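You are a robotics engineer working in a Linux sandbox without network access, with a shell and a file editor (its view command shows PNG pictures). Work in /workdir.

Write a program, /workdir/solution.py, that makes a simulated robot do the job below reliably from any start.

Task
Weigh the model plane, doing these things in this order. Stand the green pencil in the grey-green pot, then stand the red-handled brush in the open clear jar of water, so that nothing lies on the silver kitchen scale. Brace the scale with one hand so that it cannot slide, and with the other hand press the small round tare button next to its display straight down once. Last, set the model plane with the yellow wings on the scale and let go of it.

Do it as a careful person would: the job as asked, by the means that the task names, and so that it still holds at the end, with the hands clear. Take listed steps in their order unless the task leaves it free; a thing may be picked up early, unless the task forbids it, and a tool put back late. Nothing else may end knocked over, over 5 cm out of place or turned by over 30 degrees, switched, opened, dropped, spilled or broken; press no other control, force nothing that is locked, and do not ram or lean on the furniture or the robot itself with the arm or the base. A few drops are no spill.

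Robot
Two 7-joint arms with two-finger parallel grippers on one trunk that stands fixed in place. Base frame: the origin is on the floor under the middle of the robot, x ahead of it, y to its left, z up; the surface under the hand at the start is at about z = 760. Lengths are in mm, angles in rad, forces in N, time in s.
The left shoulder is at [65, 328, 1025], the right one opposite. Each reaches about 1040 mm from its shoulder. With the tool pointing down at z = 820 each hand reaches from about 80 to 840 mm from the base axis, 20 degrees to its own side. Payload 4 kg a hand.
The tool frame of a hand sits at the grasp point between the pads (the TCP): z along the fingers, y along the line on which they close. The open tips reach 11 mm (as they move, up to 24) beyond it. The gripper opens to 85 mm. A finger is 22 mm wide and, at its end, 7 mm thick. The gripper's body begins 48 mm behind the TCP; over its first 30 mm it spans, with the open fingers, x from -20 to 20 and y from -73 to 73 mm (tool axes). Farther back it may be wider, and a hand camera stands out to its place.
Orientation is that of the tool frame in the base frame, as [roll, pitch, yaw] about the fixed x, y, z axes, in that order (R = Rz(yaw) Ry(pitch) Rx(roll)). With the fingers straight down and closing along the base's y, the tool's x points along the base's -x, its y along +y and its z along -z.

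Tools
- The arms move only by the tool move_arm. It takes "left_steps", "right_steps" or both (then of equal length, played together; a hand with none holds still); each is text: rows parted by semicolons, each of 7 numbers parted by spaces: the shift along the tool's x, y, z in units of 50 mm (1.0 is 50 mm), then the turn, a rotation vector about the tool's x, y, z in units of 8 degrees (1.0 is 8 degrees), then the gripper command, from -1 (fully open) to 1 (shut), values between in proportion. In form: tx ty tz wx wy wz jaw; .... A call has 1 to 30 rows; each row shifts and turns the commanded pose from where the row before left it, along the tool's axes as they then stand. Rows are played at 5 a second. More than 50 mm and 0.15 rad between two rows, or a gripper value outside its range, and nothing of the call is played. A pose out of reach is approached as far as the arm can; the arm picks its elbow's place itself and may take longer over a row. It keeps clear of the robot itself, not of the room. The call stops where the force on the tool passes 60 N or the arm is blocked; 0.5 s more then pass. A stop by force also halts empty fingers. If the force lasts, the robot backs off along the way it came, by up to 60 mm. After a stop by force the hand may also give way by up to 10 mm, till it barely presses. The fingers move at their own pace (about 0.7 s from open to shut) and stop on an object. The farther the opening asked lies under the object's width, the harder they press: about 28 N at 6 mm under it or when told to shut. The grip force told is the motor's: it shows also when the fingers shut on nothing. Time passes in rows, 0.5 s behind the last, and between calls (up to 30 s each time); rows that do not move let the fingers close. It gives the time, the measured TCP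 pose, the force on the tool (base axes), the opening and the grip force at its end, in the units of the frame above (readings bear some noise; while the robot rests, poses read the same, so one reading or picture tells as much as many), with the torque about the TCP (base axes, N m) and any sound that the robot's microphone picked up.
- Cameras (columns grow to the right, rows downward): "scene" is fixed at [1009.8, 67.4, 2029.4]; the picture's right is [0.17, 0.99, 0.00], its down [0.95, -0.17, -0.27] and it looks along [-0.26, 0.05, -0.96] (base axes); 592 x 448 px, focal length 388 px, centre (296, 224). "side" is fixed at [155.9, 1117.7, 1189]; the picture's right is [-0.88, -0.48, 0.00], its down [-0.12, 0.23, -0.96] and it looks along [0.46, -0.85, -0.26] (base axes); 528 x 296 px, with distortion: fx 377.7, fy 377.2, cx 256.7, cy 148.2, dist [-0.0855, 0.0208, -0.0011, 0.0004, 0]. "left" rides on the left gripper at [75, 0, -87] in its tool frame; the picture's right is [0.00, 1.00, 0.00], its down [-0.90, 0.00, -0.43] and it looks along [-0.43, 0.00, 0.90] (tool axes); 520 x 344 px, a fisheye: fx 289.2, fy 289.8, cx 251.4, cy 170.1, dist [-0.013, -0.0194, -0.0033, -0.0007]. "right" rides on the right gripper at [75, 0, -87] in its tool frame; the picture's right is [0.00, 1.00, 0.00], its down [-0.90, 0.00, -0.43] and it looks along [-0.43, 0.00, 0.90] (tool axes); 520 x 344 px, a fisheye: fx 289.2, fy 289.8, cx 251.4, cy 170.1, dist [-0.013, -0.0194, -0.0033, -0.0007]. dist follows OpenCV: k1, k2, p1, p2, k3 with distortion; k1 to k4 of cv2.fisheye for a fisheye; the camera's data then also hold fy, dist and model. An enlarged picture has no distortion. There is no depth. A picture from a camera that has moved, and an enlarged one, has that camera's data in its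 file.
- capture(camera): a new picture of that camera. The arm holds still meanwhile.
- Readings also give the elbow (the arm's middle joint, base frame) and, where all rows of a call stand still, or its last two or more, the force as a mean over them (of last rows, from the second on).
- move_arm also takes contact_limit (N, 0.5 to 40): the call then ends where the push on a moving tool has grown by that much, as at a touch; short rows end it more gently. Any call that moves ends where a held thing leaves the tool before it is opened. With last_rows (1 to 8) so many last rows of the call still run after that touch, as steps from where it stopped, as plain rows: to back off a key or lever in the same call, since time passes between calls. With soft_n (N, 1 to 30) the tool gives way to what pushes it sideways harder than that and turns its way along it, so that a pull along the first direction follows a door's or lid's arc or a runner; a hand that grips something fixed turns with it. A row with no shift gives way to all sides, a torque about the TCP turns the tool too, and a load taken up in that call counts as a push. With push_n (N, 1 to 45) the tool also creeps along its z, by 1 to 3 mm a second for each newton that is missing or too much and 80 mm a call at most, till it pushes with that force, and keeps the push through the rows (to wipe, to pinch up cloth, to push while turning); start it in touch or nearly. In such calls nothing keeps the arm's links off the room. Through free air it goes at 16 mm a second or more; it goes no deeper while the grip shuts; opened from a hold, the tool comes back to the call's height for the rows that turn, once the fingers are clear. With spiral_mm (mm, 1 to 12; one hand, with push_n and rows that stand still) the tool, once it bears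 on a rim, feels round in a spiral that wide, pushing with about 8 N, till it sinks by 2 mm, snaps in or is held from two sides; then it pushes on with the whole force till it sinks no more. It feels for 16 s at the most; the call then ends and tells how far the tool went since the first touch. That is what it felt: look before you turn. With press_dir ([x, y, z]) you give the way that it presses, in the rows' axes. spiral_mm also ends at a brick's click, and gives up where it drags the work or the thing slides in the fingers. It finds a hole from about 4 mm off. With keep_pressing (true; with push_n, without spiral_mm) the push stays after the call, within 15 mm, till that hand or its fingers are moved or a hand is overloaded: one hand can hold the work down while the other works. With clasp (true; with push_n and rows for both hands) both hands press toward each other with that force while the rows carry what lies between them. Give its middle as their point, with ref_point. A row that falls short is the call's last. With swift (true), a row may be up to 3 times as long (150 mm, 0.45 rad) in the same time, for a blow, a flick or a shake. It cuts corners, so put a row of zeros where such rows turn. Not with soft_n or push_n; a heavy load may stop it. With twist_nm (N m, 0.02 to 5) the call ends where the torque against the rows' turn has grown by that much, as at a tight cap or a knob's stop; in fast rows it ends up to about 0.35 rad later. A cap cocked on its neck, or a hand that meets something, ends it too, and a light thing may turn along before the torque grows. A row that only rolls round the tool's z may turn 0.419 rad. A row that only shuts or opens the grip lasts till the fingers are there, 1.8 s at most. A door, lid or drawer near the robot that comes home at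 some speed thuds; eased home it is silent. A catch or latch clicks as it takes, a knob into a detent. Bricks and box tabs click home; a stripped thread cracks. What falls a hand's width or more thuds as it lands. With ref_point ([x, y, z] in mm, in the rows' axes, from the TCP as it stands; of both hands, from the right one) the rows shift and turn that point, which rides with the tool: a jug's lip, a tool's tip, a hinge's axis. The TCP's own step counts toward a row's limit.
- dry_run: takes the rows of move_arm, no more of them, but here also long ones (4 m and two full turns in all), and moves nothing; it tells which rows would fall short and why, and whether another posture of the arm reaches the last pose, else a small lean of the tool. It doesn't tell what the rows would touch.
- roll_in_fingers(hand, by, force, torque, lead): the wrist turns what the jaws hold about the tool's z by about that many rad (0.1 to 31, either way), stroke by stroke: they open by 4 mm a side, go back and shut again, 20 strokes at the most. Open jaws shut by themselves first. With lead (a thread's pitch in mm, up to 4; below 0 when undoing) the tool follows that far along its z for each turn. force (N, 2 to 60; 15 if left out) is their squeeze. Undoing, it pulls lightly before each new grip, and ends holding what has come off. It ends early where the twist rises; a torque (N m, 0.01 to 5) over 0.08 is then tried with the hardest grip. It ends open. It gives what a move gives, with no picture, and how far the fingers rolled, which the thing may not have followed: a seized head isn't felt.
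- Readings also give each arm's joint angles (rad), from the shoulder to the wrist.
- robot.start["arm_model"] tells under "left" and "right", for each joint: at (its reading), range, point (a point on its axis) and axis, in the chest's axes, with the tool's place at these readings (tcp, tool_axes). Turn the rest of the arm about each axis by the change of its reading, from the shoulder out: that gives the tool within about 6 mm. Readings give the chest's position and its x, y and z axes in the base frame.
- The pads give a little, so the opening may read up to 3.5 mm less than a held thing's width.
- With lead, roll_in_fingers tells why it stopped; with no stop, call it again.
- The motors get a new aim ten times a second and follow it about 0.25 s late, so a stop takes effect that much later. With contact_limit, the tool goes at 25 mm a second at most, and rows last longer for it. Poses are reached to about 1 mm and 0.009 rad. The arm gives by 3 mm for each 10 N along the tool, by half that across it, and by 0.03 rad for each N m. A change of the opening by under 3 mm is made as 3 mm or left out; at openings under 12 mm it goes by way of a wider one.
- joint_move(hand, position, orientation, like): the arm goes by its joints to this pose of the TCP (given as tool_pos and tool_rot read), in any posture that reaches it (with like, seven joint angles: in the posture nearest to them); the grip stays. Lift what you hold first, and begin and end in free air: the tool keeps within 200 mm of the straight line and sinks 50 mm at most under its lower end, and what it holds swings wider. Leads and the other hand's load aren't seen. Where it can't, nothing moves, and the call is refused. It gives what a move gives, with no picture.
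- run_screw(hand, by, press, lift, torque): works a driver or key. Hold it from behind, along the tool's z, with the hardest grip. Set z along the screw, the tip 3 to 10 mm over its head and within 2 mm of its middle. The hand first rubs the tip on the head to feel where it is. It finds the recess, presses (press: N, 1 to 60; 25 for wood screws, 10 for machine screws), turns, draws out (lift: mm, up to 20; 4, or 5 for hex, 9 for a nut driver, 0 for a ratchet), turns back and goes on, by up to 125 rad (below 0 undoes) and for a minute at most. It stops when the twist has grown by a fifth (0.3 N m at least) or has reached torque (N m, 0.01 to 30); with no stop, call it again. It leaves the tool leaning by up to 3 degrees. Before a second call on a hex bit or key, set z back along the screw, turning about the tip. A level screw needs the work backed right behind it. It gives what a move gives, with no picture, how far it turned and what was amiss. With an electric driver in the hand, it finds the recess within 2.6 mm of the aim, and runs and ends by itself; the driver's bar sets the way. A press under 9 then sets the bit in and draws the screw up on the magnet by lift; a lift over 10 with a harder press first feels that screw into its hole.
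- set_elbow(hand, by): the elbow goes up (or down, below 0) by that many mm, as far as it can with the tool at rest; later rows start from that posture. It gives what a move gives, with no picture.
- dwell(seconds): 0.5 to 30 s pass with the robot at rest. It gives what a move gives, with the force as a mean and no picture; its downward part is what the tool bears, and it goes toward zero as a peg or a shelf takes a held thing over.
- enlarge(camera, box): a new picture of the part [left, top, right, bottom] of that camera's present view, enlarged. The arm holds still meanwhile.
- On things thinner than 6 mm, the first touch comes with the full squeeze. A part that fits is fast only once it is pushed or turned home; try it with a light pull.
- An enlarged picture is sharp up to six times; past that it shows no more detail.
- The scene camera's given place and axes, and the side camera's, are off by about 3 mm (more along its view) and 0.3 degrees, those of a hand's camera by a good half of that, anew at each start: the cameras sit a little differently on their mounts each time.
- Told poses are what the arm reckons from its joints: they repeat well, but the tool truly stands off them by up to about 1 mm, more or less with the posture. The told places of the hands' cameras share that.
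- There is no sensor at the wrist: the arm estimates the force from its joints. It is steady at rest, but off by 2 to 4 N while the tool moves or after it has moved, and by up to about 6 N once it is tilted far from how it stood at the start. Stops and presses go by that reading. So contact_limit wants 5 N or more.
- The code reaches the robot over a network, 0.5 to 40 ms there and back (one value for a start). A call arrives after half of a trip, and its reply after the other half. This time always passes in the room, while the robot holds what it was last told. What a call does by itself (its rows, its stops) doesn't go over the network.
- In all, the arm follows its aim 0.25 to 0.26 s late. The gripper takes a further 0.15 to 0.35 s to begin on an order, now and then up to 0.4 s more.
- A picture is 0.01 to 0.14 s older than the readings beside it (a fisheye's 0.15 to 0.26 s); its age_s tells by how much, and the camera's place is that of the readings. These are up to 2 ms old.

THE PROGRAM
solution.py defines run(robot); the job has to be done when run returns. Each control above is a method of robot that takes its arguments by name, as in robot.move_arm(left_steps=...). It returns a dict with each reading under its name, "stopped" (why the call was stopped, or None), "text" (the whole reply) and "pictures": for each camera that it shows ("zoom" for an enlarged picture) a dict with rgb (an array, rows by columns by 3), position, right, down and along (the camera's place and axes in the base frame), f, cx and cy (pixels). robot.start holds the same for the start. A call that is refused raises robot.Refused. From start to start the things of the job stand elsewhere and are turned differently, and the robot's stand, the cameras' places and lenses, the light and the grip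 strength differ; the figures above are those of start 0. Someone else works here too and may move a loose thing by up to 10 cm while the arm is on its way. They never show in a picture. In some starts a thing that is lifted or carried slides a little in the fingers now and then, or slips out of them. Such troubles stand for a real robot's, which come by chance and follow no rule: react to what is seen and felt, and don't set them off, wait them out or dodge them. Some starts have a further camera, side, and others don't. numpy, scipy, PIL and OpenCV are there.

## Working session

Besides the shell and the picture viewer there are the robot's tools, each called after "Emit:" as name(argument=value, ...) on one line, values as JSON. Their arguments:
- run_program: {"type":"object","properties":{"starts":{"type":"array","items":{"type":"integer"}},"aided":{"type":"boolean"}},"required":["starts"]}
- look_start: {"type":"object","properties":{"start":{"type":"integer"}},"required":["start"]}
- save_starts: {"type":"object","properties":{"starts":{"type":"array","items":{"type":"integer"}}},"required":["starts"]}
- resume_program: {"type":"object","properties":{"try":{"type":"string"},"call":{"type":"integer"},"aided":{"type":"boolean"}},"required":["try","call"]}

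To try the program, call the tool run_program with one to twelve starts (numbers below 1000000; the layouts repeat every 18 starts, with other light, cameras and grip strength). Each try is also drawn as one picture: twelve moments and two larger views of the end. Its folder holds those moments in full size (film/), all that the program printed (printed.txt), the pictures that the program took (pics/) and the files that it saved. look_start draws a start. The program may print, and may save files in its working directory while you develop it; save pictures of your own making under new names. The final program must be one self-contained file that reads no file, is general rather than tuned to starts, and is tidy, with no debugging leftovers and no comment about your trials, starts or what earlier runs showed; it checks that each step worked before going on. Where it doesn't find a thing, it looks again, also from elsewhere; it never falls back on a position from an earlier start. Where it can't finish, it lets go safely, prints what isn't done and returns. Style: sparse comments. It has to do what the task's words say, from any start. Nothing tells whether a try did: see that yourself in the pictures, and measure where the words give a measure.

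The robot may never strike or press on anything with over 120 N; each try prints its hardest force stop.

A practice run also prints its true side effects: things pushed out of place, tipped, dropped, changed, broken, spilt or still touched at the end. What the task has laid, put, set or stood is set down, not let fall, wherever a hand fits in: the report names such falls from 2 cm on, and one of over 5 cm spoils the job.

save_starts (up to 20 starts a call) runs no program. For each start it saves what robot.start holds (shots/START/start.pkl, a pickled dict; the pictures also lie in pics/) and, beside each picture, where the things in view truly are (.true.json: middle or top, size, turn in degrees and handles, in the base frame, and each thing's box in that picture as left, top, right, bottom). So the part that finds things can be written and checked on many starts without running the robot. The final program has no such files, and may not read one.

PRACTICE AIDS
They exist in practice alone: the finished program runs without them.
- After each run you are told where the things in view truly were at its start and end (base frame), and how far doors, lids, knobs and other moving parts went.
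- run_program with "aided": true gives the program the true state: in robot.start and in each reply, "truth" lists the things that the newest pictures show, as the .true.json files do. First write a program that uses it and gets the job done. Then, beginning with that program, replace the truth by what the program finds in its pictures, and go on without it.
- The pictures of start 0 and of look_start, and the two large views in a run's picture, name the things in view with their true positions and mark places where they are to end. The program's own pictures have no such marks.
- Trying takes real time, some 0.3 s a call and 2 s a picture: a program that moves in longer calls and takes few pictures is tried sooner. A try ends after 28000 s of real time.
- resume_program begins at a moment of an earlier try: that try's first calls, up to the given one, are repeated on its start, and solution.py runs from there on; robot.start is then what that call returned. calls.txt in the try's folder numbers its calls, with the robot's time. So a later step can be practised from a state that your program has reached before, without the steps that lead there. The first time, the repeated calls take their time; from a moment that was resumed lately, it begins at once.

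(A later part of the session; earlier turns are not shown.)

```bash
cd /workdir && cat dev/a_motion.py
```

```text
"""Weigh the model plane: clear the scale, tare it while bracing it, set the plane on it."""
from collections import namedtuple
from itertools import product

import cv2
import numpy as np
from scipy.spatial.transform import Rotation

TABLE = 760.0
CLUTTER = 85.0
EAST, NORTH, UP = np.eye(3)
HANDS = ("left", "right")
OTHER = {"left": "right", "right": "left"}
WIDE_OPEN = 85.0
FINGERTIP = np.array([0.0, 0.0, 24.2])
# Spheres (x, y, z, radius) round the hand in the tool frame: camera, knuckles, body, wrist.
HAND_SPHERES = np.array([
    [75, 0, -95, 30], [0, 45, -42, 28], [0, -45, -42, 28], [0, 0, -95, 45],
    [0, 0, -160, 50], [45, 0, -175, 45], [0, 0, -235, 50]], float)
TRUNK = (0.0, 0.0, 70.0, 2200.0)


class Trouble(Exception):
    """A step did not go as planned."""


# ---------------------------------------------------------------- geometry

def unit(v):
    return np.asarray(v, float) / np.linalg.norm(v)


def heading(angle):
    return np.array([np.cos(angle), np.sin(angle), 0.0])


def bearing(v):
    return float(np.arctan2(v[1], v[0]))


def at_height(point, z):
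    return np.array([point[0], point[1], z], float)


def apart(a, b):
    return float(np.hypot(a[0] - b[0], a[1] - b[1]))


def turn(axis, angle):
    return Rotation.from_rotvec(np.asarray(axis) * angle).as_matrix()


def circle(count):
    return np.arange(count) * 2 * np.pi / count


def leaning(azimuth, tilt, roll=0.0):
    """Tool axes with the fingers tilted toward azimuth; at roll 0 the camera is on that side."""
    return Rotation.from_euler("ZYZ", [azimuth, np.pi - tilt, np.pi + roll]).as_matrix()


class Pose(namedtuple("Pose", "p R")):
    @classmethod
    def placing(cls, local, target, R):
        """The pose with axes R that brings the point `local` of its frame to `target`."""
        return cls(np.asarray(target, float) - R @ local, R)

    @classmethod
    def flat(cls, p, yaw):
        return cls(np.asarray(p, float), turn(UP, yaw))

    @property
    def yaw(self):
        return bearing(self.R[:, 0])

    def shifted(self, by):
        return Pose(self.p + by, self.R)

    def angles(self):
        """Roll, pitch and yaw about the fixed axes."""
        M = turn(UP, -self.yaw) @ self.R
        return [float(np.arctan2(-M[1, 2], M[1, 1])), float(np.arctan2(-M[2, 0], M[0, 0])), self.yaw]

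    def world(self, local):
        return np.asarray(local, float) @ self.R.T + self.p

    def local(self, point):
        return (np.asarray(point, float) - self.p) @ self.R

    def twist_to(self, other):
        return Rotation.from_matrix(self.R.T @ other.R).as_rotvec()

    def near(self, other, mm, rad):
        return (np.linalg.norm(self.p - other.p) < mm
                and np.linalg.norm(self.twist_to(other)) < rad)


def spheres(points, radius):
    points = np.reshape(points, (-1, 3))
    return np.column_stack([points, np.broadcast_to(radius, len(points))])


def gap_to_posts(balls, posts):
    """Least gap between spheres and upright cylinders given as (x, y, radius, top)."""
    posts = np.asarray(posts, float)
    side = np.linalg.norm(balls[:, None, :2] - posts[:, :2], axis=2) - posts[:, 2]
    above = balls[:, None, 2] - posts[:, 3]
    return float((np.hypot(side.clip(0), above.clip(0)) - balls[:, 3:]).min())


def gap_between(a, b):
    return float((np.linalg.norm(a[:, None, :3] - b[:, :3], axis=2) - a[:, 3:] - b[:, 3]).min())


def gap_to_sight(balls, eye, points):
    """Least gap between spheres and the lines of sight from the eye to the points."""
    rays = np.reshape(points, (-1, 3)) - eye
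    offset = balls[:, None, :3] - eye
    share = ((offset * rays).sum(2) / (rays ** 2).sum(1)).clip(0, 1)
    return float((np.linalg.norm(offset - share[..., None] * rays, axis=2) - balls[:, 3:]).min())


def ring(centre, radius, count=8):
    return np.array([centre + radius * heading(a) for a in circle(count)])


# ---------------------------------------------------------------- the arms

class Chain:
    """Kinematics of one arm."""

    def __init__(self, start, hand):
        model = start["arm_model"][hand]
        chest = Pose(np.array(start["chest position"]), np.array(start["chest axes"]).T)
        self.at = np.array(model["at"])
        self.low, self.high = np.array(model["range"]).T
        self.low[3] += 0.2
        self.points = chest.world(model["point"])
        self.axes = np.array([unit(chest.R @ a) for a in model["axis"]])
        self.tool = Pose(chest.world(model["tcp"]), chest.R @ np.array(model["tool_axes"]).T)
        self.upright, points, axes = self.forward(np.zeros(7))
        self.signs = np.sign(axes.sum(1))
        self.shoulder = at_height(points[0], points[1, 2])
        self.lengths = np.diff([*points[1::2, 2], self.upright.p[2]])

    def forward(self, q):
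        """The tool's pose and each joint's point and axis."""
        R, shift, points, axes = np.eye(3), np.zeros(3), [], []
        turns = Rotation.from_rotvec(self.axes * (q - self.at)[:, None]).as_matrix()
        for point, axis, step in zip(self.points, self.axes, turns):
            points.append(R @ point + shift)
            axes.append(R @ axis)
            R = R @ step
            shift = points[-1] - R @ point
        return Pose(R @ self.tool.p + shift, R @ self.tool.R), np.array(points), np.array(axes)

    def posture(self, pose, bend):
        """Joint angles with the elbow up and the wrist bent to one side (+1 or -1), or None."""
        upper, fore, hand = self.lengths
        wrist = pose.p - hand * pose.R[:, 2] - self.shoulder
        cosine = (wrist @ wrist - upper ** 2 - fore ** 2) / (2 * upper * fore)
        if abs(cosine) > 1:
            return None
        swing, elbow = bearing(wrist), np.arccos(cosine)
        lift = (np.arctan2(np.hypot(*wrist[:2]), wrist[2])
                - np.arctan2(fore * np.sin(elbow), upper + fore * cosine))
        M = Rotation.from_euler("ZY", [swing, lift + elbow]).as_matrix().T @ pose.R @ self.upright.R.T
        q = self.signs * [swing, lift, 0.0, elbow, np.arctan2(bend * M[1, 2], bend * M[0, 2]),
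                          bend * np.arccos(M[2, 2].clip(-1, 1)),
                          np.arctan2(bend * M[2, 1], -bend * M[2, 0])]
        return q if self.margin(q) > 0.1 and abs(swing) < 1.75 else None

    def margin(self, q):
        return float(min((q - self.low).min(), (self.high - q).min()))

    def follow(self, q, pose):
        """The joint angles that a straight move from q to the pose roughly ends in."""
        for _ in range(25):
            now, points, axes = self.forward(q)
            error = np.r_[(pose.p - now.p) / 300, now.R @ now.twist_to(pose)]
            J = np.vstack([np.cross(axes, now.p - points).T / 300, axes.T])
            q = q + 0.3 * J.T @ np.linalg.solve(J @ J.T + 0.003 * np.eye(6), error)
        return q

    def body(self, q, opening, load=()):
        """Spheres round the hand, the arm's links, the fingers and the points of a load."""
        pose, points, _ = self.forward(q)
        fingers = [[0, side * (opening / 2 + 4), z] for side in (1, -1) for z in (-12, 10)]
        return np.vstack([spheres(pose.world(HAND_SPHERES[:, :3]), HAND_SPHERES[:, 3]),
                          spheres(np.linspace(points[5], points[3], 6), 55),
                          spheres(np.linspace(points[3], points[1], 7), 58),
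                          spheres(pose.world([*fingers, *load]), 14)])


Plan = namedtuple("Plan", "cost hand bend poses body")


def cheapest(plans):
    return sorted((plan for plan in plans if plan), key=lambda plan: plan.cost)


class Arms:
    """Moves the two arms, clear of each other and of the things that stand on the table."""

    def __init__(self, robot):
        self.robot = robot
        self.readings = dict(robot.start)
        self.chain = {hand: Chain(robot.start, hand) for hand in HANDS}
        self.aim = {hand: self.pose(hand) for hand in HANDS}
        self.asked = dict.fromkeys(HANDS, WIDE_OPEN)
        self.load = dict.fromkeys(HANDS, ())
        self.parked = dict.fromkeys(HANDS, False)
        self.posts = {"trunk": TRUNK}

    def pose(self, hand):
        return Pose(np.array(self.readings[hand + "_tool_pos"], float),
                    Rotation.from_euler("xyz", self.readings[hand + "_tool_rot"]).as_matrix())

    def joints(self, hand):
        return np.array(self.readings[hand + "_joint angles"], float)

    def lift_force(self, hand):
        return self.readings[hand + "_contact_force"][2]

    def opening(self, hand):
        return self.readings[hand + "_opening"]

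    def squeeze(self, hand):
        return self.readings[hand + "_grip_force"]

    def holds(self, hand):
        return self.opening(hand) > 1.5 and self.squeeze(hand) > 3

    def body(self, hand):
        return self.chain[hand].body(self.joints(hand), self.asked[hand], self.load[hand])

    def note(self, reply):
        self.readings.update(reply)
        return reply

    def wait(self, seconds):
        return self.note(self.robot.dwell(seconds=seconds))

    def play(self, hand, poses, step=40.0, rest=0, **options):
        """Straight moves through the poses at `step` mm a row, then `rest` still rows."""
        rows, jaw, here = [], 1 - 2 * self.asked[hand] / WIDE_OPEN, self.aim[hand]
        for goal in poses:
            shift, twist = goal.p - here.p, here.twist_to(goal)
            count = int(max(np.linalg.norm(shift) / step, np.linalg.norm(twist) / 0.11)) + 1
            for i in range(count):
                R = here.R @ turn(twist, i / count)
                rows.append([*(shift @ R / count / 50), *(np.degrees(twist) / count / 8), jaw])
            here = goal
        rows += [[0] * 6 + [jaw]] * rest
        for first in range(0, len(rows), 30):
            text = "; ".join(" ".join(f"{x:.5f}" for x in row) for row in rows[first:first + 30])
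            reply = self.note(self.robot.move_arm(**{hand + "_steps": text}, **options))
            if reply["stopped"]:
                break
        lost = reply["stopped"] or not here.near(self.pose(hand), 8, 0.04)
        self.aim[hand] = self.pose(hand) if lost else here
        self.parked[hand] &= not poses
        return reply

    def confirm(self, hand, reply, goal):
        if len(self.load[hand]) and not self.holds(hand):
            raise Trouble("it slipped out of the fingers")
        if not goal.near(self.pose(hand), 8, 0.04):
            raise Trouble(f"the {hand} arm did not get there ({reply['stopped'] or 'out of reach'})")

    def move(self, hand, *poses, **options):
        self.confirm(hand, self.play(hand, poses, **options), poses[-1])

    def nudge(self, hand, by, **options):
        return self.play(hand, [self.aim[hand].shifted(by)], **options)

    def grip(self, hand, opening):
        if opening != self.asked[hand]:
            self.asked[hand] = opening
            self.play(hand, [], rest=2)

    def release(self, hand, opening):
        self.load[hand] = ()
        self.grip(hand, opening)

    def touch_down(self, hand, depth):
        """Sinks in small steps until the hand is borne; the aim is left where it just touches."""
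        free = self.lift_force(hand)
        lag = self.pose(hand).p[2] - self.aim[hand].p[2]
        for _ in range(int(np.ceil(depth / 2.5))):
            self.nudge(hand, -2.5 * UP, rest=2)
            held_up = self.pose(hand).p[2] - self.aim[hand].p[2] - lag
            push = self.lift_force(hand) - free
            if (held_up > 1.2 and push > 2.5) or push > 7:
                return self.aim[hand].shifted(UP * max(held_up, 0.0))
        return None

    def plan(self, hand, poses, opening, beside=None, skip=None):
        """The better posture for a run of poses near each other, or None if neither is clear."""
        chain, plans = self.chain[hand], []
        posts = [post for name, post in self.posts.items() if name != skip]
        for bend in (1, -1):
            qs = [chain.posture(pose, bend) for pose in poses]
            if any(q is None for q in qs) or np.abs(np.diff(qs, axis=0)).max(initial=0) > 1.7:
                continue
            body = np.vstack([chain.body(q, opening) for q in qs])
            bulk = body[body[:, 3] > 20]
            gaps = [gap_to_posts(body, posts), (bulk[:, 2] - bulk[:, 3]).min() - TABLE - 15]
            if beside is not None:
                gaps.append(gap_between(body, beside) - 15)
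            if min(gaps) > 3:
                cost = (2 * np.exp(-min(map(chain.margin, qs)) / 0.25)
                        + 2 * np.exp(-min(abs(q[5]) for q in qs) / 0.3)
                        + 2 * np.exp(-np.array(gaps) / 25).sum()
                        + 0.1 * np.abs(qs[0] - self.joints(hand)).max() + 0.6 * (bend < 0))
                plans.append(Plan(cost, hand, bend, poses, body))
        return next(iter(cheapest(plans)), None)

    def sweep(self, hand, first, last, load=()):
        """Spheres round the arm all along a swing from one posture to another."""
        return np.vstack([self.chain[hand].body(q, self.asked[hand], load)
                          for q in np.linspace(first, last, 30)])

    def way_is_clear(self, hand, first, last):
        swept = self.sweep(hand, first, last, self.load[hand])
        return (gap_to_posts(swept, list(self.posts.values())) > 25
                and (swept[:, 2] - swept[:, 3]).min() > TABLE + CLUTTER
                and gap_between(swept, self.body(OTHER[hand])) > 20)

    def swing(self, hand, last):
        """Turns all joints evenly to the posture, in legs that each keep near a straight line."""
        chain, first = self.chain[hand], self.joints(hand)
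        path = np.array([chain.forward(q)[0].p for q in np.linspace(first, last, 15)])
        stray = np.linalg.norm(path - np.linspace(path[0], path[-1], 15), axis=1).max()
        if stray > 150 or path[:, 2].min() < min(path[0, 2], path[-1, 2]) - 35:
            return self.swing(hand, (first + last) / 2) and self.swing(hand, last)
        end = chain.forward(last)[0]
        try:
            reply = self.note(self.robot.joint_move(
                hand=hand, position=end.p.tolist(), orientation=end.angles(), like=last.tolist()))
        except self.robot.Refused:
            return False
        self.parked[hand] = False
        self.aim[hand] = end if end.near(self.pose(hand), 4, 0.02) else self.pose(hand)
        self.confirm(hand, reply, end)
        return True

    def travel(self, hand, pose, bend):
        """Rises as far as need be, swings over and comes down on the pose."""
        chain, here = self.chain[hand], self.aim[hand]
        starts, ends = [], []
        for lift in range(0, 301, 50):
            first = chain.follow(self.joints(hand), here.shifted(UP * lift))
            if chain.forward(first)[0].near(here.shifted(UP * lift), 5, 0.03):
                starts.append((lift, first))
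            last = chain.posture(pose.shifted(UP * lift), bend)
            if last is not None:
                ends.append((lift, last))
        for (rise, first), (drop, last) in sorted(product(starts, ends), key=lambda w: w[0][0] + w[1][0]):
            if self.way_is_clear(hand, first, last):
                if rise:
                    self.move(hand, here.shifted(UP * rise))
                if not self.swing(hand, last):
                    return False
                if drop:
                    self.move(hand, pose)
                return True
        return False

    def take_up(self, plans, purpose):
        """Goes to the first pose of the best plan that there is a way to."""
        for plan in cheapest(plans)[:8]:
            if self.travel(plan.hand, plan.poses[0], plan.bend):
                return plan
        raise Trouble(f"no arm can get into place to {purpose}")

    def park(self, hand):
        """Swings the arm to its own side, out of the cameras' view of the table."""
        if self.parked[hand]:
            return
        chain = self.chain[hand]
        swing = np.sign(chain.shoulder[1]) * 1.3 * chain.signs[0]
        roll = self.joints(hand)[6]
        for lift, last in product((0.1, -0.15), (roll - roll.clip(-1.2, 1.2), roll.clip(-2.6, 2.6))):
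            pose = chain.forward(np.array([swing, lift, 0, 1.6, 0, 1.5, last]))[0]
            if self.travel(hand, pose, 1):
                self.parked[hand] = True
                return
        raise Trouble(f"the {hand} arm has no clear way to its side")

    def viewpoints(self, hand, points, beside, across=None):
        """Plans from which the hand's camera sees the points, facing the plane `across` if given."""
        target, plans = (points.min(0) + points.max(0)) / 2, []
        others = [post for post in self.posts.values() if apart(post, target) > 45]
        slopes = (0.5, 0.75) if across is not None else (0.75, 1.05, 1.35)
        for azimuth, slope, distance in product(circle(24), slopes, (300, 400, 520)):
            sight = leaning(azimuth, np.pi / 2 - slope)[:, 2]
            eye = target - distance * sight
            facing = 1.0 if across is None else abs(sight @ across)
            rays = spheres(np.linspace(eye, points, 16), 5)
            if (facing < 0.5 or eye[0] > target[0] + 60 or gap_to_posts(rays, others) < 0
                    or gap_to_sight(beside, eye, points) < 0):
                continue
            for roll, squint in product(circle(8), (0.25, 0.5)):
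                R = leaning(azimuth, np.pi / 2 - slope, roll) @ turn(NORTH, squint)
                plan = self.plan(hand, [Pose.placing(HAND_SPHERES[0, :3], eye, R)], WIDE_OPEN, beside)
                if plan and gap_to_sight(plan.body[1:], eye, points) > 0:
                    plans.append(plan._replace(cost=plan.cost + distance / 400 - 1.5 * facing))
        return cheapest(plans)
```

```bash
cd /workdir && cat dev/b_vision.py dev/c_job.py dev/d_log.py dev/e_truth.py dev/build.sh
```

```text
# ---------------------------------------------------------------- pictures

def project(picture, points):
    """Pixel (column, row) of each point, pixel centres at whole numbers."""
    offset = np.asarray(points, float) - picture["position"]
    x, y, z = (offset @ picture[axis] for axis in ("right", "down", "along"))
    if picture.get("model") == "fisheye":
        radius = np.hypot(x, y) + 1e-9
        angle = np.minimum(np.arctan2(radius, z), 1.35)
        scale = angle * np.polyval([*picture["dist"][::-1], 1], angle ** 2) / radius
    else:
        scale = 1 / np.maximum(z, 1.0)
    return np.stack([picture["cx"] + picture["f"] * x * scale,
                     picture["cy"] + picture.get("fy", picture["f"]) * y * scale], -1) - 0.5


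class Eyes:
    """Takes enlarged pictures of given places with the scene camera or a hand's camera."""

    def __init__(self, robot, arms):
        self.robot, self.arms = robot, arms
        self.first = robot.start["pictures"]
        self.first_pose = {hand: arms.pose(hand) for hand in HANDS}

    def camera(self, name):
        data = dict(self.first[name])
        if name in HANDS:
            then, now = self.first_pose[name], self.arms.pose(name)
            data["position"] = now.world(then.local(data["position"]))
            for axis in ("right", "down", "along"):
                data[axis] = now.R @ then.R.T @ data[axis]
        return data

    def picture(self, name, points):
        data = self.camera(name)
        size = np.array(data["rgb"].shape[1::-1])
        pixels = project(data, points).clip(0, size)
        middle = (pixels.min(0) + pixels.max(0)) / 2
        share = max((np.ptp(pixels, axis=0) / size).max(), 1 / 6)
        if share > (0.7 if name in HANDS else 0.9):
            return self.robot.capture(camera=name)["pictures"][name]
        half = size * share / 2
        middle = middle.clip(half, size - half)
        box = [int(round(x)) for x in (*(middle - half), *(middle + half))]
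        return self.robot.enlarge(camera=name, box=box)["pictures"]["zoom"]


class Stick:
    """A pencil or brush. Its frame lies in the middle of the paint, x toward its working end."""

    def __init__(self, name, colour, paint, width, tip, butt, grip):
        self.name, self.colour, self.paint, self.width = name, colour, paint, width
        self.tip, self.butt, self.grip = tip, butt, grip
        self.reach = max(tip, butt)


class Vessel:
    def __init__(self, name, radius, rim, height):
        self.name, self.reach, self.rim, self.height = name, radius, rim, height


class Scale:
    name, reach, height = "scale", 120.0, 18.0
    BUTTON = np.array([48.5, -73.5, 3.0])
    # The strip that holds the display does not weigh, so a hand resting there leaves the tare true.
    BRACE = np.array([-54.0, -71.0, 0.0])
    PAN = np.array([0.0, 20.0, 0.0])


class Plane:
    name, reach, height = "plane", 180.0, 12.0
    NOSE = np.array([-37.0, 0.0, 6.0])


PENCIL = Stick("pencil", "green", paint=136.0, width=7.5, tip=84.0, butt=90.0, grip=-57.0)
BRUSH = Stick("brush", "red", paint=131.0, width=9.5, tip=124.5, butt=65.5, grip=-26.0)
POT = Vessel("pot", radius=38.0, rim=36.0, height=110.0)
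JAR = Vessel("jar", radius=34.0, rim=29.0, height=88.0)
SCALE, PLANE = Scale(), Plane()


# ---------------------------------------------------------------- the job

STICK_OPENING = 30.0
PLANE_OPENING = 62.0
LEAN = 0.3
FLOOR = TABLE + 5.0

Grasp = namedtuple("Grasp", "cost pick tip")


class Job:
    def __init__(self, robot):
        self.arms = Arms(robot)
        self.eyes = Eyes(robot, self.arms)
        self.where = {}
        self.way_back = None

    def remember(self, thing, pose):
        self.where[thing] = pose
        if isinstance(thing, Vessel):
            self.arms.posts[thing] = (*pose.p[:2], thing.reach, pose.p[2])
        return pose

    # ------------------------------------------------------------ pencil and brush

    @staticmethod
    def grasp_pose(stick, lying, tilt, roll):
        """The fingers lean toward the working end and pinch the stick with their lowest corners."""
        corner = FINGERTIP - EAST * 11 * np.cos(roll)
        under = lying.world(EAST * stick.grip) - UP * stick.width / 2
        return Pose.placing(corner, under, leaning(lying.yaw, tilt, roll))

    def insertion(self, vessel, held, stick, azimuth):
        """Tool poses with the held stick over the vessel, in its mouth and on its floor."""
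        axis = -leaning(azimuth, np.pi - LEAN)[:, 2]
        side = np.cross(UP, heading(azimuth)) * np.sign(held.R[0, 0])
        R = np.column_stack([axis, side, np.cross(axis, side)]) @ held.R.T
        rim = self.where[vessel].p
        tips = (rim + UP * 35, rim - UP * 25, at_height(rim, FLOOR + 3))
        return [Pose.placing(held.world(EAST * stick.tip), tip - heading(azimuth) * back, R)
                for tip, back in zip(tips, (0, 4, 15))]

    def insertions(self, hand, vessel, held, stick):
        return cheapest(self.arms.plan(hand, self.insertion(vessel, held, stick, azimuth),
                                       STICK_OPENING, skip=vessel) for azimuth in circle(24))

    @staticmethod
    def in_fingers(pose, lying):
        """The stick's frame in the tool frame; the jaws keep it in the tool's x-z plane."""
        axis = unit(lying.R[:, 0] @ pose.R * [1, 0, 1])
        return Pose(pose.local(lying.p) * [1, 0, 1], np.column_stack([axis, NORTH, np.cross(axis, NORTH)]))

    def choose_grasp(self, stick, vessel):
        lying, options = self.where[stick], []
        for hand, tilt, roll in product(HANDS, (0.35, 0.15, 0.55), (0.0, np.pi)):
            pose = self.grasp_pose(stick, lying, tilt, roll)
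            pick = self.arms.plan(hand, [pose.shifted(UP * 120), pose], STICK_OPENING)
            if pick:
                held = self.in_fingers(pose, lying)
                options += [(pick.cost + put.cost + 2 * abs(tilt - 0.3) + 0.8 * (pick.bend != put.bend) + 0.8 * (hand == 'right'), pick, put, held, tilt, roll)
                            for put in self.insertions(hand, vessel, held, stick)[:6]]
        for _, pick, put, held, tilt, roll in sorted(options, key=lambda option: option[0]):
            views = self.views_of_insertion(put, vessel, held, stick, pick.body)
            if views:
                return pick, put, views, tilt, roll
        raise Trouble(f"no arm can take the {stick.name} to the {vessel.name}")

    def views_of_insertion(self, put, vessel, held, stick, avoid):
        shaft = put.poses[0].world(held.world(np.outer(np.linspace(stick.tip, stick.grip + 50, 3), EAST)))
        points = np.vstack([ring(self.where[vessel].p, vessel.rim, 4), shaft])
        views = self.arms.viewpoints(OTHER[put.hand], points, put.body[:len(put.body) // 3],
                                     put.poses[0].R[:, 1])
        return [view for view in views if gap_between(view.body, np.vstack([put.body, avoid])) > 40]

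    def pick_stick(self, hand, stick, tilt, roll):
        arms = self.arms
        for height in (120, 45, 45, 45):
            lying = self.look(stick, hand)
            if lying is None:
                raise Trouble(f"the {stick.name} is no longer where it was")
            pose = self.grasp_pose(stick, lying, tilt, roll)
            if height < 100 and pose.shifted(UP * height).near(arms.aim[hand], 5, 0.06):
                break
            if not arms.plan(hand, [pose.shifted(UP * 45), pose], STICK_OPENING):
                raise Trouble(f"the {stick.name} has been moved")
            arms.move(hand, pose.shifted(UP * height), pose.shifted(UP * 45), step=25, rest=1)
        arms.move(hand, pose.shifted(UP * 15), pose.shifted(UP * 3), step=12, rest=2)
        touch = arms.touch_down(hand, 10)
        if touch is None:
            raise Trouble(f"the fingers found nothing under the {stick.name}")
        arms.move(hand, touch.shifted(UP * 1.3), rest=1)
        grasp = arms.aim[hand]
        arms.grip(hand, 0.0)
        if not arms.holds(hand) or arms.opening(hand) > 2 * stick.width:
            raise Trouble(f"the fingers missed the {stick.name}")
        held = self.in_fingers(pose, lying)
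        arms.load[hand] = held.world(np.outer(np.linspace(-stick.butt, stick.tip, 8), EAST))
        self.way_back = grasp
        arms.move(hand, grasp.shifted(UP * 20), grasp.shifted(UP * 120), step=25)
        return held

    def stand(self, stick, vessel):
        arms = self.arms
        self.survey(POT, JAR, SCALE, stick)
        pick, put, views, tilt, roll = self.choose_grasp(stick, vessel)
        hand, watcher = pick.hand, OTHER[pick.hand]
        arms.grip(hand, STICK_OPENING)
        arms.take_up([pick], f"take the {stick.name}")
        arms.grip(watcher, WIDE_OPEN)
        arms.take_up(views, f"watch the {vessel.name}")
        self.look(vessel, watcher)
        held = self.pick_stick(hand, stick, tilt, roll)
        azimuth = bearing(put.poses[0].R[:, 2])
        put = put._replace(poses=self.insertion(vessel, held, stick, azimuth))
        arms.take_up([put], f"stand the {stick.name} in the {vessel.name}")
        self.look(vessel, watcher)
        held = self.look_in_hand(stick, hand, held)
        over, mouth, floor = self.insertion(vessel, held, stick, azimuth)
        arms.move(hand, over, mouth, step=15)
        self.look_in_hand(stick, hand, held)
        arms.play(hand, [floor], step=5, rest=1, contact_limit=6)
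        arms.release(hand, STICK_OPENING)
        back = arms.aim[hand].shifted(-60 * floor.R[:, 2])
        arms.move(hand, back, back.shifted(UP * 80), step=20)
        self.stands_in(stick, vessel, watcher)

    # ------------------------------------------------------------ taring

    def choose_hands(self):
        """Plans for the hand that presses the button and for the one that braces the scale."""
        scale, pairs = self.where[SCALE], []
        for hand in HANDS:
            presses = []
            for azimuth in circle(12):
                pose = Pose.placing(FINGERTIP, scale.world(SCALE.BUTTON), leaning(scale.yaw + azimuth, 0))
                presses.append(self.arms.plan(hand, [pose.shifted(UP * 90), pose], 0))
            braces = []
            for azimuth, tilt, roll in product(circle(12), (0.35, 0.6), (0, np.pi)):
                pose = self.brace_pose(leaning(scale.yaw + azimuth, tilt, roll))
                braces.append(self.arms.plan(OTHER[hand], [pose.shifted(UP * 90), pose], 0))
            for press, brace in product(cheapest(presses), cheapest(braces)):
                gap = gap_between(press.body, brace.body[len(brace.body) // 2:])
                if gap > 25:
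                    pairs.append((press.cost + brace.cost + 4 * np.exp(-gap / 30), press, brace))
        if not pairs:
            raise Trouble("the two hands cannot both reach the scale")
        return min(pairs, key=lambda pair: pair[0])[1:]

    def brace_pose(self, R):
        corner = FINGERTIP - EAST * 11 * np.sign(R[2, 0])
        return Pose.placing(corner, self.where[SCALE].world(SCALE.BRACE), R)

    def tare(self):
        arms = self.arms
        self.survey(POT, JAR, SCALE)
        press, brace = self.choose_hands()
        for hand in HANDS:
            arms.grip(hand, 0.0)
        arms.take_up([brace], "brace the scale")
        self.look(SCALE, brace.hand)
        pose = self.brace_pose(brace.poses[0].R)
        arms.move(brace.hand, pose.shifted(UP * 30), pose.shifted(UP * 3), step=20, rest=2)
        if arms.touch_down(brace.hand, 10) is None:
            raise Trouble("the bracing hand did not find the scale")
        arms.play(brace.hand, [], rest=8, push_n=10, keep_pressing=True,
                  press_dir=(-UP @ pose.R).tolist())
        arms.take_up([press], "press the button")
        scale = self.look(SCALE, press.hand)
        pose = Pose.placing(FINGERTIP, scale.world(SCALE.BUTTON), press.poses[0].R)
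        arms.move(press.hand, pose.shifted(UP * 30), pose.shifted(UP * 4), step=20, rest=2)
        free, clicked = arms.lift_force(press.hand), False
        for depth in (6.5, 1.5, 1.5, 1.5, 1.5):
            clicked |= "click" in arms.nudge(press.hand, -UP * depth, step=3, rest=1)["text"]
            if arms.lift_force(press.hand) - free > (4 if clicked else 12):
                break
        arms.move(press.hand, pose.shifted(UP * 90), step=25)
        arms.wait(3)
        arms.move(press.hand, pose.shifted(UP * 130 + 60 * scale.R[:, 0]))
        arms.aim[brace.hand] = arms.pose(brace.hand)
        arms.nudge(brace.hand, UP * 90)
        self.look(SCALE, brace.hand)

    # ------------------------------------------------------------ the plane

    @staticmethod
    def nose_grasp(plane, tilt, roll):
        return Pose.placing(FINGERTIP, plane.world(PLANE.NOSE), leaning(plane.yaw, tilt, roll))

    def weigh(self):
        arms = self.arms
        self.survey(POT, JAR, SCALE, PLANE)
        plane, scale = self.where[PLANE], self.where[SCALE]
        goal = Pose.flat(scale.world(SCALE.PAN) + UP * PLANE.height, plane.yaw)
        options = []
        for hand, tilt, roll in product(HANDS, (0.1, 0.25, 0.4, 0.55), (0, np.pi)):
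            a, b = self.nose_grasp(plane, tilt, roll), self.nose_grasp(goal, tilt, roll)
            plan = arms.plan(hand, [a.shifted(UP * 110), a, b.shifted(UP * 80), b], PLANE_OPENING)
            if plan:
                options.append((plan.cost, plan, tilt, roll))
        _, plan, tilt, roll = min(options, key=lambda option: option[0])
        hand = plan.hand
        arms.grip(hand, PLANE_OPENING)
        arms.take_up([plan], "take the plane")
        plane = self.look(PLANE, hand)
        pose = self.nose_grasp(plane, tilt, roll)
        arms.move(hand, pose.shifted(UP * 50), step=25, rest=1)
        plane = self.look(PLANE, hand)
        pose = self.nose_grasp(plane, tilt, roll)
        arms.move(hand, pose.shifted(UP * 50))
        arms.move(hand, pose, step=5, rest=1, contact_limit=6)
        arms.grip(hand, 31.0)
        arms.load[hand] = [FINGERTIP]
        self.look(PLANE, hand)
        arms.move(hand, pose.shifted(UP * 8), pose.shifted(UP * 15 - plane.R[:, 1] * 25), step=8)
        arms.move(hand, pose.shifted(UP * 70 - plane.R[:, 1] * 30), step=20)
        scale = self.look(SCALE, "scene")
        goal = Pose.flat(scale.world(SCALE.PAN) + UP * PLANE.height, plane.yaw)
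        down = self.nose_grasp(goal, tilt, roll)
        arms.move(hand, down.shifted(UP * 52), step=25, rest=1)
        self.look(SCALE, "scene")
        self.look(SCALE, hand)
        arms.move(hand, down.shifted(UP * 4), step=10, rest=2)
        arms.touch_down(hand, 10)
        arms.release(hand, PLANE_OPENING)
        arms.move(hand, down.shifted(UP * 100), step=20)
        self.look(SCALE, hand)
        arms.park(hand)
        self.survey(SCALE, PLANE)


def run(robot):
    job = Job(robot)
    job.stand(PENCIL, POT)
    job.stand(BRUSH, JAR)
    job.tare()
    job.weigh()


# ---- dev: call log
import pickle as _pk, time as _tm
class _Spy:
    def __init__(s, robot):
        s._r=robot; s.start=robot.start; s.Refused=robot.Refused; s.f=open('log.txt','w'); s.n=0; s.truth={}; s.recs=[]; s.last=None
        s._t(robot.start)
    def _t(s,rep):
        for t in rep.get('truth',[]) or []:
            o=s.truth.get(t['name'])
            if o and t['name'] in ('brush pot','rinsing jar','kitchen scale','model plane','pencil','dope brush','paste glass') and np.linalg.norm(np.subtract(o['centre'],t['centre']))>2.5:
                s.say('      truth',t['name'],t['centre'],t.get('yaw'),t.get('tilt'))
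            s.truth[t['name']]=t
    def say(s,*a): print(*a,file=s.f,flush=True)
    def __getattr__(s,name):
        def call(**k):
            try: rep=getattr(s._r,name)(**k)
            except s.Refused as e:
                s.say('REFUSED',name,str(k)[:300],e); raise
            s.n+=1
            if name in('enlarge','capture'): s.say(s.n,name,k)
            elif name=='dry_run': s.say(s.n,name,rep['text'])
            else:
                h=k.get('hand') or ('left' if 'left_steps' in k or name=='dwell' else 'right')
                ex=[l for l in rep['text'].split('\n') if not l.startswith(('left_','right_','chest','clock')) and 'joints allow' not in l]
                s.say(s.n,rep['clock'],name,h,{a:b for a,b in k.items() if a in('contact_limit','push_n')} or '',rep[h+'_tool_pos'],'F',rep[h+'_contact_force'],'op',rep[h+'_opening'],rep[h+'_grip_force'],'q',np.round(rep[h+'_joint angles'],1).tolist() if name=='joint_move' else '',rep['stopped'] or '',ex or '')
            s._t(rep)
            return rep
        return call
_run=run
def run(robot):
    global SPY
    SPY=_Spy(robot); t=_tm.time()
    try: _run(SPY)
    finally:
        _pk.dump(SPY.recs,open('recs.pkl','wb')); SPY.say('real',_tm.time()-t)
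_N={'pencil':'pencil','brush':'dope brush','pot':'brush pot','jar':'rinsing jar','scale':'kitchen scale','plane':'model plane'}
def _true(thing):
    t=SPY.truth[_N[thing.name]]; c=np.array(t['centre']); y=np.radians(t['yaw'])
    if thing is PENCIL: return Pose.flat(c+heading(y)*3,y)
    if thing is BRUSH: return Pose.flat(c-heading(y)*29.5,y)
    if thing is PLANE: return Pose.flat(at_height(c-heading(y+np.pi/2)*59,t['foot_top_z'][0]+12),y+np.pi/2)
    return Pose.flat(at_height(c,t['foot_top_z'][1]),y)
def _rec(kind,thing,cam,pic,**k): SPY.recs.append(dict(kind=kind,thing=thing.name if thing else None,cam=cam,pic=pic,truth=dict(SPY.truth),n=SPY.n,**k))
def _look(self,thing,cam):
    p=self.where.get(thing) or _true(thing)
    if thing is PLANE: p=_true(thing)
    pic=self.eyes.picture(cam,ring(p.p,thing.reach+35,16)); _rec('look',thing,cam,pic)
    return self.remember(thing,_true(thing))
def _survey(self,*things):
    for h in HANDS: self.arms.park(h)
    _rec('over',None,'scene',self.eyes.picture('scene',np.array(list(product((230,760),(-560,420),(780,))))))
    _rec('all',None,'scene',SPY.capture(camera='scene')['pictures']['scene'])
    for t in things: self.look(t,'scene')
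def _lih(self,stick,hand,held):
    P=self.arms.pose(hand); c=P.world(held.world(EAST*(stick.tip-stick.butt)/2))
    pts=np.array([c+115*(P.R[:,0]*np.cos(a)+P.R[:,2]*np.sin(a)) for a in circle(12)])
    _rec('inhand',stick,OTHER[hand],self.eyes.picture(OTHER[hand],pts),tool=tuple(P),held=tuple(held))
    SPY.say('   expected centre',c.round(1))
    return held
def _si(self,stick,vessel,watcher):
    r=self.where[vessel].p
    _rec('stands',stick,watcher,self.eyes.picture(watcher,np.vstack([ring(r+UP*100,80),ring(r-UP*90,50)])))
    t=SPY.truth[_N[stick.name]]; c=np.array(t['centre'])
    top=c+(at_height(c-r,0))*1.3
    self.arms.posts[stick]=(*top[:2],25,t['foot_top_z'][1])
Job.look=_look;Job.survey=_survey;Job.look_in_hand=_lih;Job.stands_in=_si
#!/bin/bash
cd /workdir/dev; cat a_motion.py b_vision.py c_job.py "$@" > ../solution.py; python3 -m py_compile ../solution.py && rm -rf ../__pycache__
```

```bash
cd /workdir && for s in 1 2 5 6; do echo "== $s"; grep -n REFUSED runs/009_start$s/log.txt | cut -c1-420; tail -3 runs/009_start$s/log.txt | cut -c1-220; done; echo; grep -n -B6 -A3 "truth kitchen" runs/009_start0/log.txt | cut -c1-200
```

```text
== 1
25:REFUSED joint_move {'hand': 'left', 'position': [567.4222196533733, -324.6395291694407, 1089.616965788038], 'orientation': [-3.1412989364079356, -1.120828582190006, -1.5711401618186496], 'like': [0.6357884476659732, 0.8815886168524703, 0.0, 0.9090399401447045, -1.1688398617973959, 0.9063262408532132, 1.499926301871326 it found no way there; nothing moved
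      truth pencil [468.0, 1.0, 902.0] -82.0 15
REFUSED joint_move {'hand': 'left', 'position': [567.4222196533733, -324.6395291694407, 1089.616965788038], 'orientation': [-3.1412989364079356, -1.120828582190006, -1.5711401618186496], 'like': [0.6357884476659732, 0.88
real 61.234925270080566
== 2
25:REFUSED joint_move {'hand': 'left', 'position': [463.32306262154924, -354.9826215869118, 1089.580054652833], 'orientation': [3.1414118814284673, 1.1208655382460389, 1.3086917133264149], 'like': [0.7164860266716088, 0.881580233469154, 0.0, 0.9094363430858524, -1.1750124003982132, 1.0691358330554552, -1.5588695594112802 it found no way there; nothing moved
      truth pencil [461.0, 172.0, 902.0] -46.0 12
REFUSED joint_move {'hand': 'left', 'position': [463.32306262154924, -354.9826215869118, 1089.580054652833], 'orientation': [3.1414118814284673, 1.1208655382460389, 1.3086917133264149], 'like': [0.7164860266716088, 0.881
real 55.488420486450195
== 5
64:REFUSED joint_move {'hand': 'left', 'position': [396.04468511724775, -403.0580672878581, 1081.3497737421062], 'orientation': [-3.1413191743846895, 0.9203622218615917, 1.3090730250030072], 'like': [0.8895669715273982, 0.8753736334612411, 0.0, 0.7776259453312263, -0.8508981046510182, 1.0291007467232898, -1.9148723234173 it found no way there; nothing moved
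      truth dope brush [507.0, 182.0, 904.0] -89.0 1
REFUSED joint_move {'hand': 'left', 'position': [396.04468511724775, -403.0580672878581, 1081.3497737421062], 'orientation': [-3.1413191743846895, 0.9203622218615917, 1.3090730250030072], 'like': [0.8895669715273982, 0.8
real 135.50120329856873
== 6
67:REFUSED joint_move {'hand': 'left', 'position': [529.3091984284359, -167.55660925042685, 1081.5657391171248], 'orientation': [-3.1412759406876325, -0.9208814914903154, -1.8334209349834403], 'like': [0.4508860525590847, 0.7461214704497721, 0.0, 1.0333398911825984, -0.9484143693606668, 1.2956961176193487, 1.626828814511 it found no way there; nothing moved
      truth dope brush [428.0, 23.0, 904.0] -100.0 1
REFUSED joint_move {'hand': 'left', 'position': [529.3091984284359, -167.55660925042685, 1081.5657391171248], 'orientation': [-3.1412759406876325, -0.9208814914903154, -1.8334209349834403], 'like': [0.4508860525590847, 0
real 153.09104347229004

90-74 enlarge {'camera': 'scene', 'box': [257, 117, 362, 196]}
91-75 123.6 move_arm left  [152.3, 652.5, 1094.0] F [3.1, 1.8, 0.0] op 0.0 22.7 q   
92-76 125.5 move_arm right  [152.0, -652.6, 1093.9] F [1.5, -1.0, 1.0] op 0.0 23.1 q   
93-77 130.1 joint_move left  [343.3, 238.4, 894.5] F [0.8, 1.1, -0.9] op 0.0 22.2 q [-0.3, 0.4, -0.0, 2.3, -0.7, 0.9, -0.7]  
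94-78 capture {'camera': 'left'}
95-79 132.2 move_arm left  [342.3, 239.7, 807.7] F [-0.8, 0.2, -0.7] op 0.0 22.8 q   
96:      truth kitchen scale [478.0, 305.0, 769.0] -65.0 0
97-80 133.3 move_arm left  [342.6, 239.9, 805.4] F [-0.7, 0.9, -0.2] op 0.0 22.7 q   
98-81 134.4 move_arm left  [342.5, 239.6, 802.5] F [-1.2, -0.4, 1.3] op 0.0 22.6 q   
99-82 135.6 move_arm left  [342.7, 239.6, 800.0] F [-0.9, 0.7, 2.2] op 0.0 22.2 q   
```

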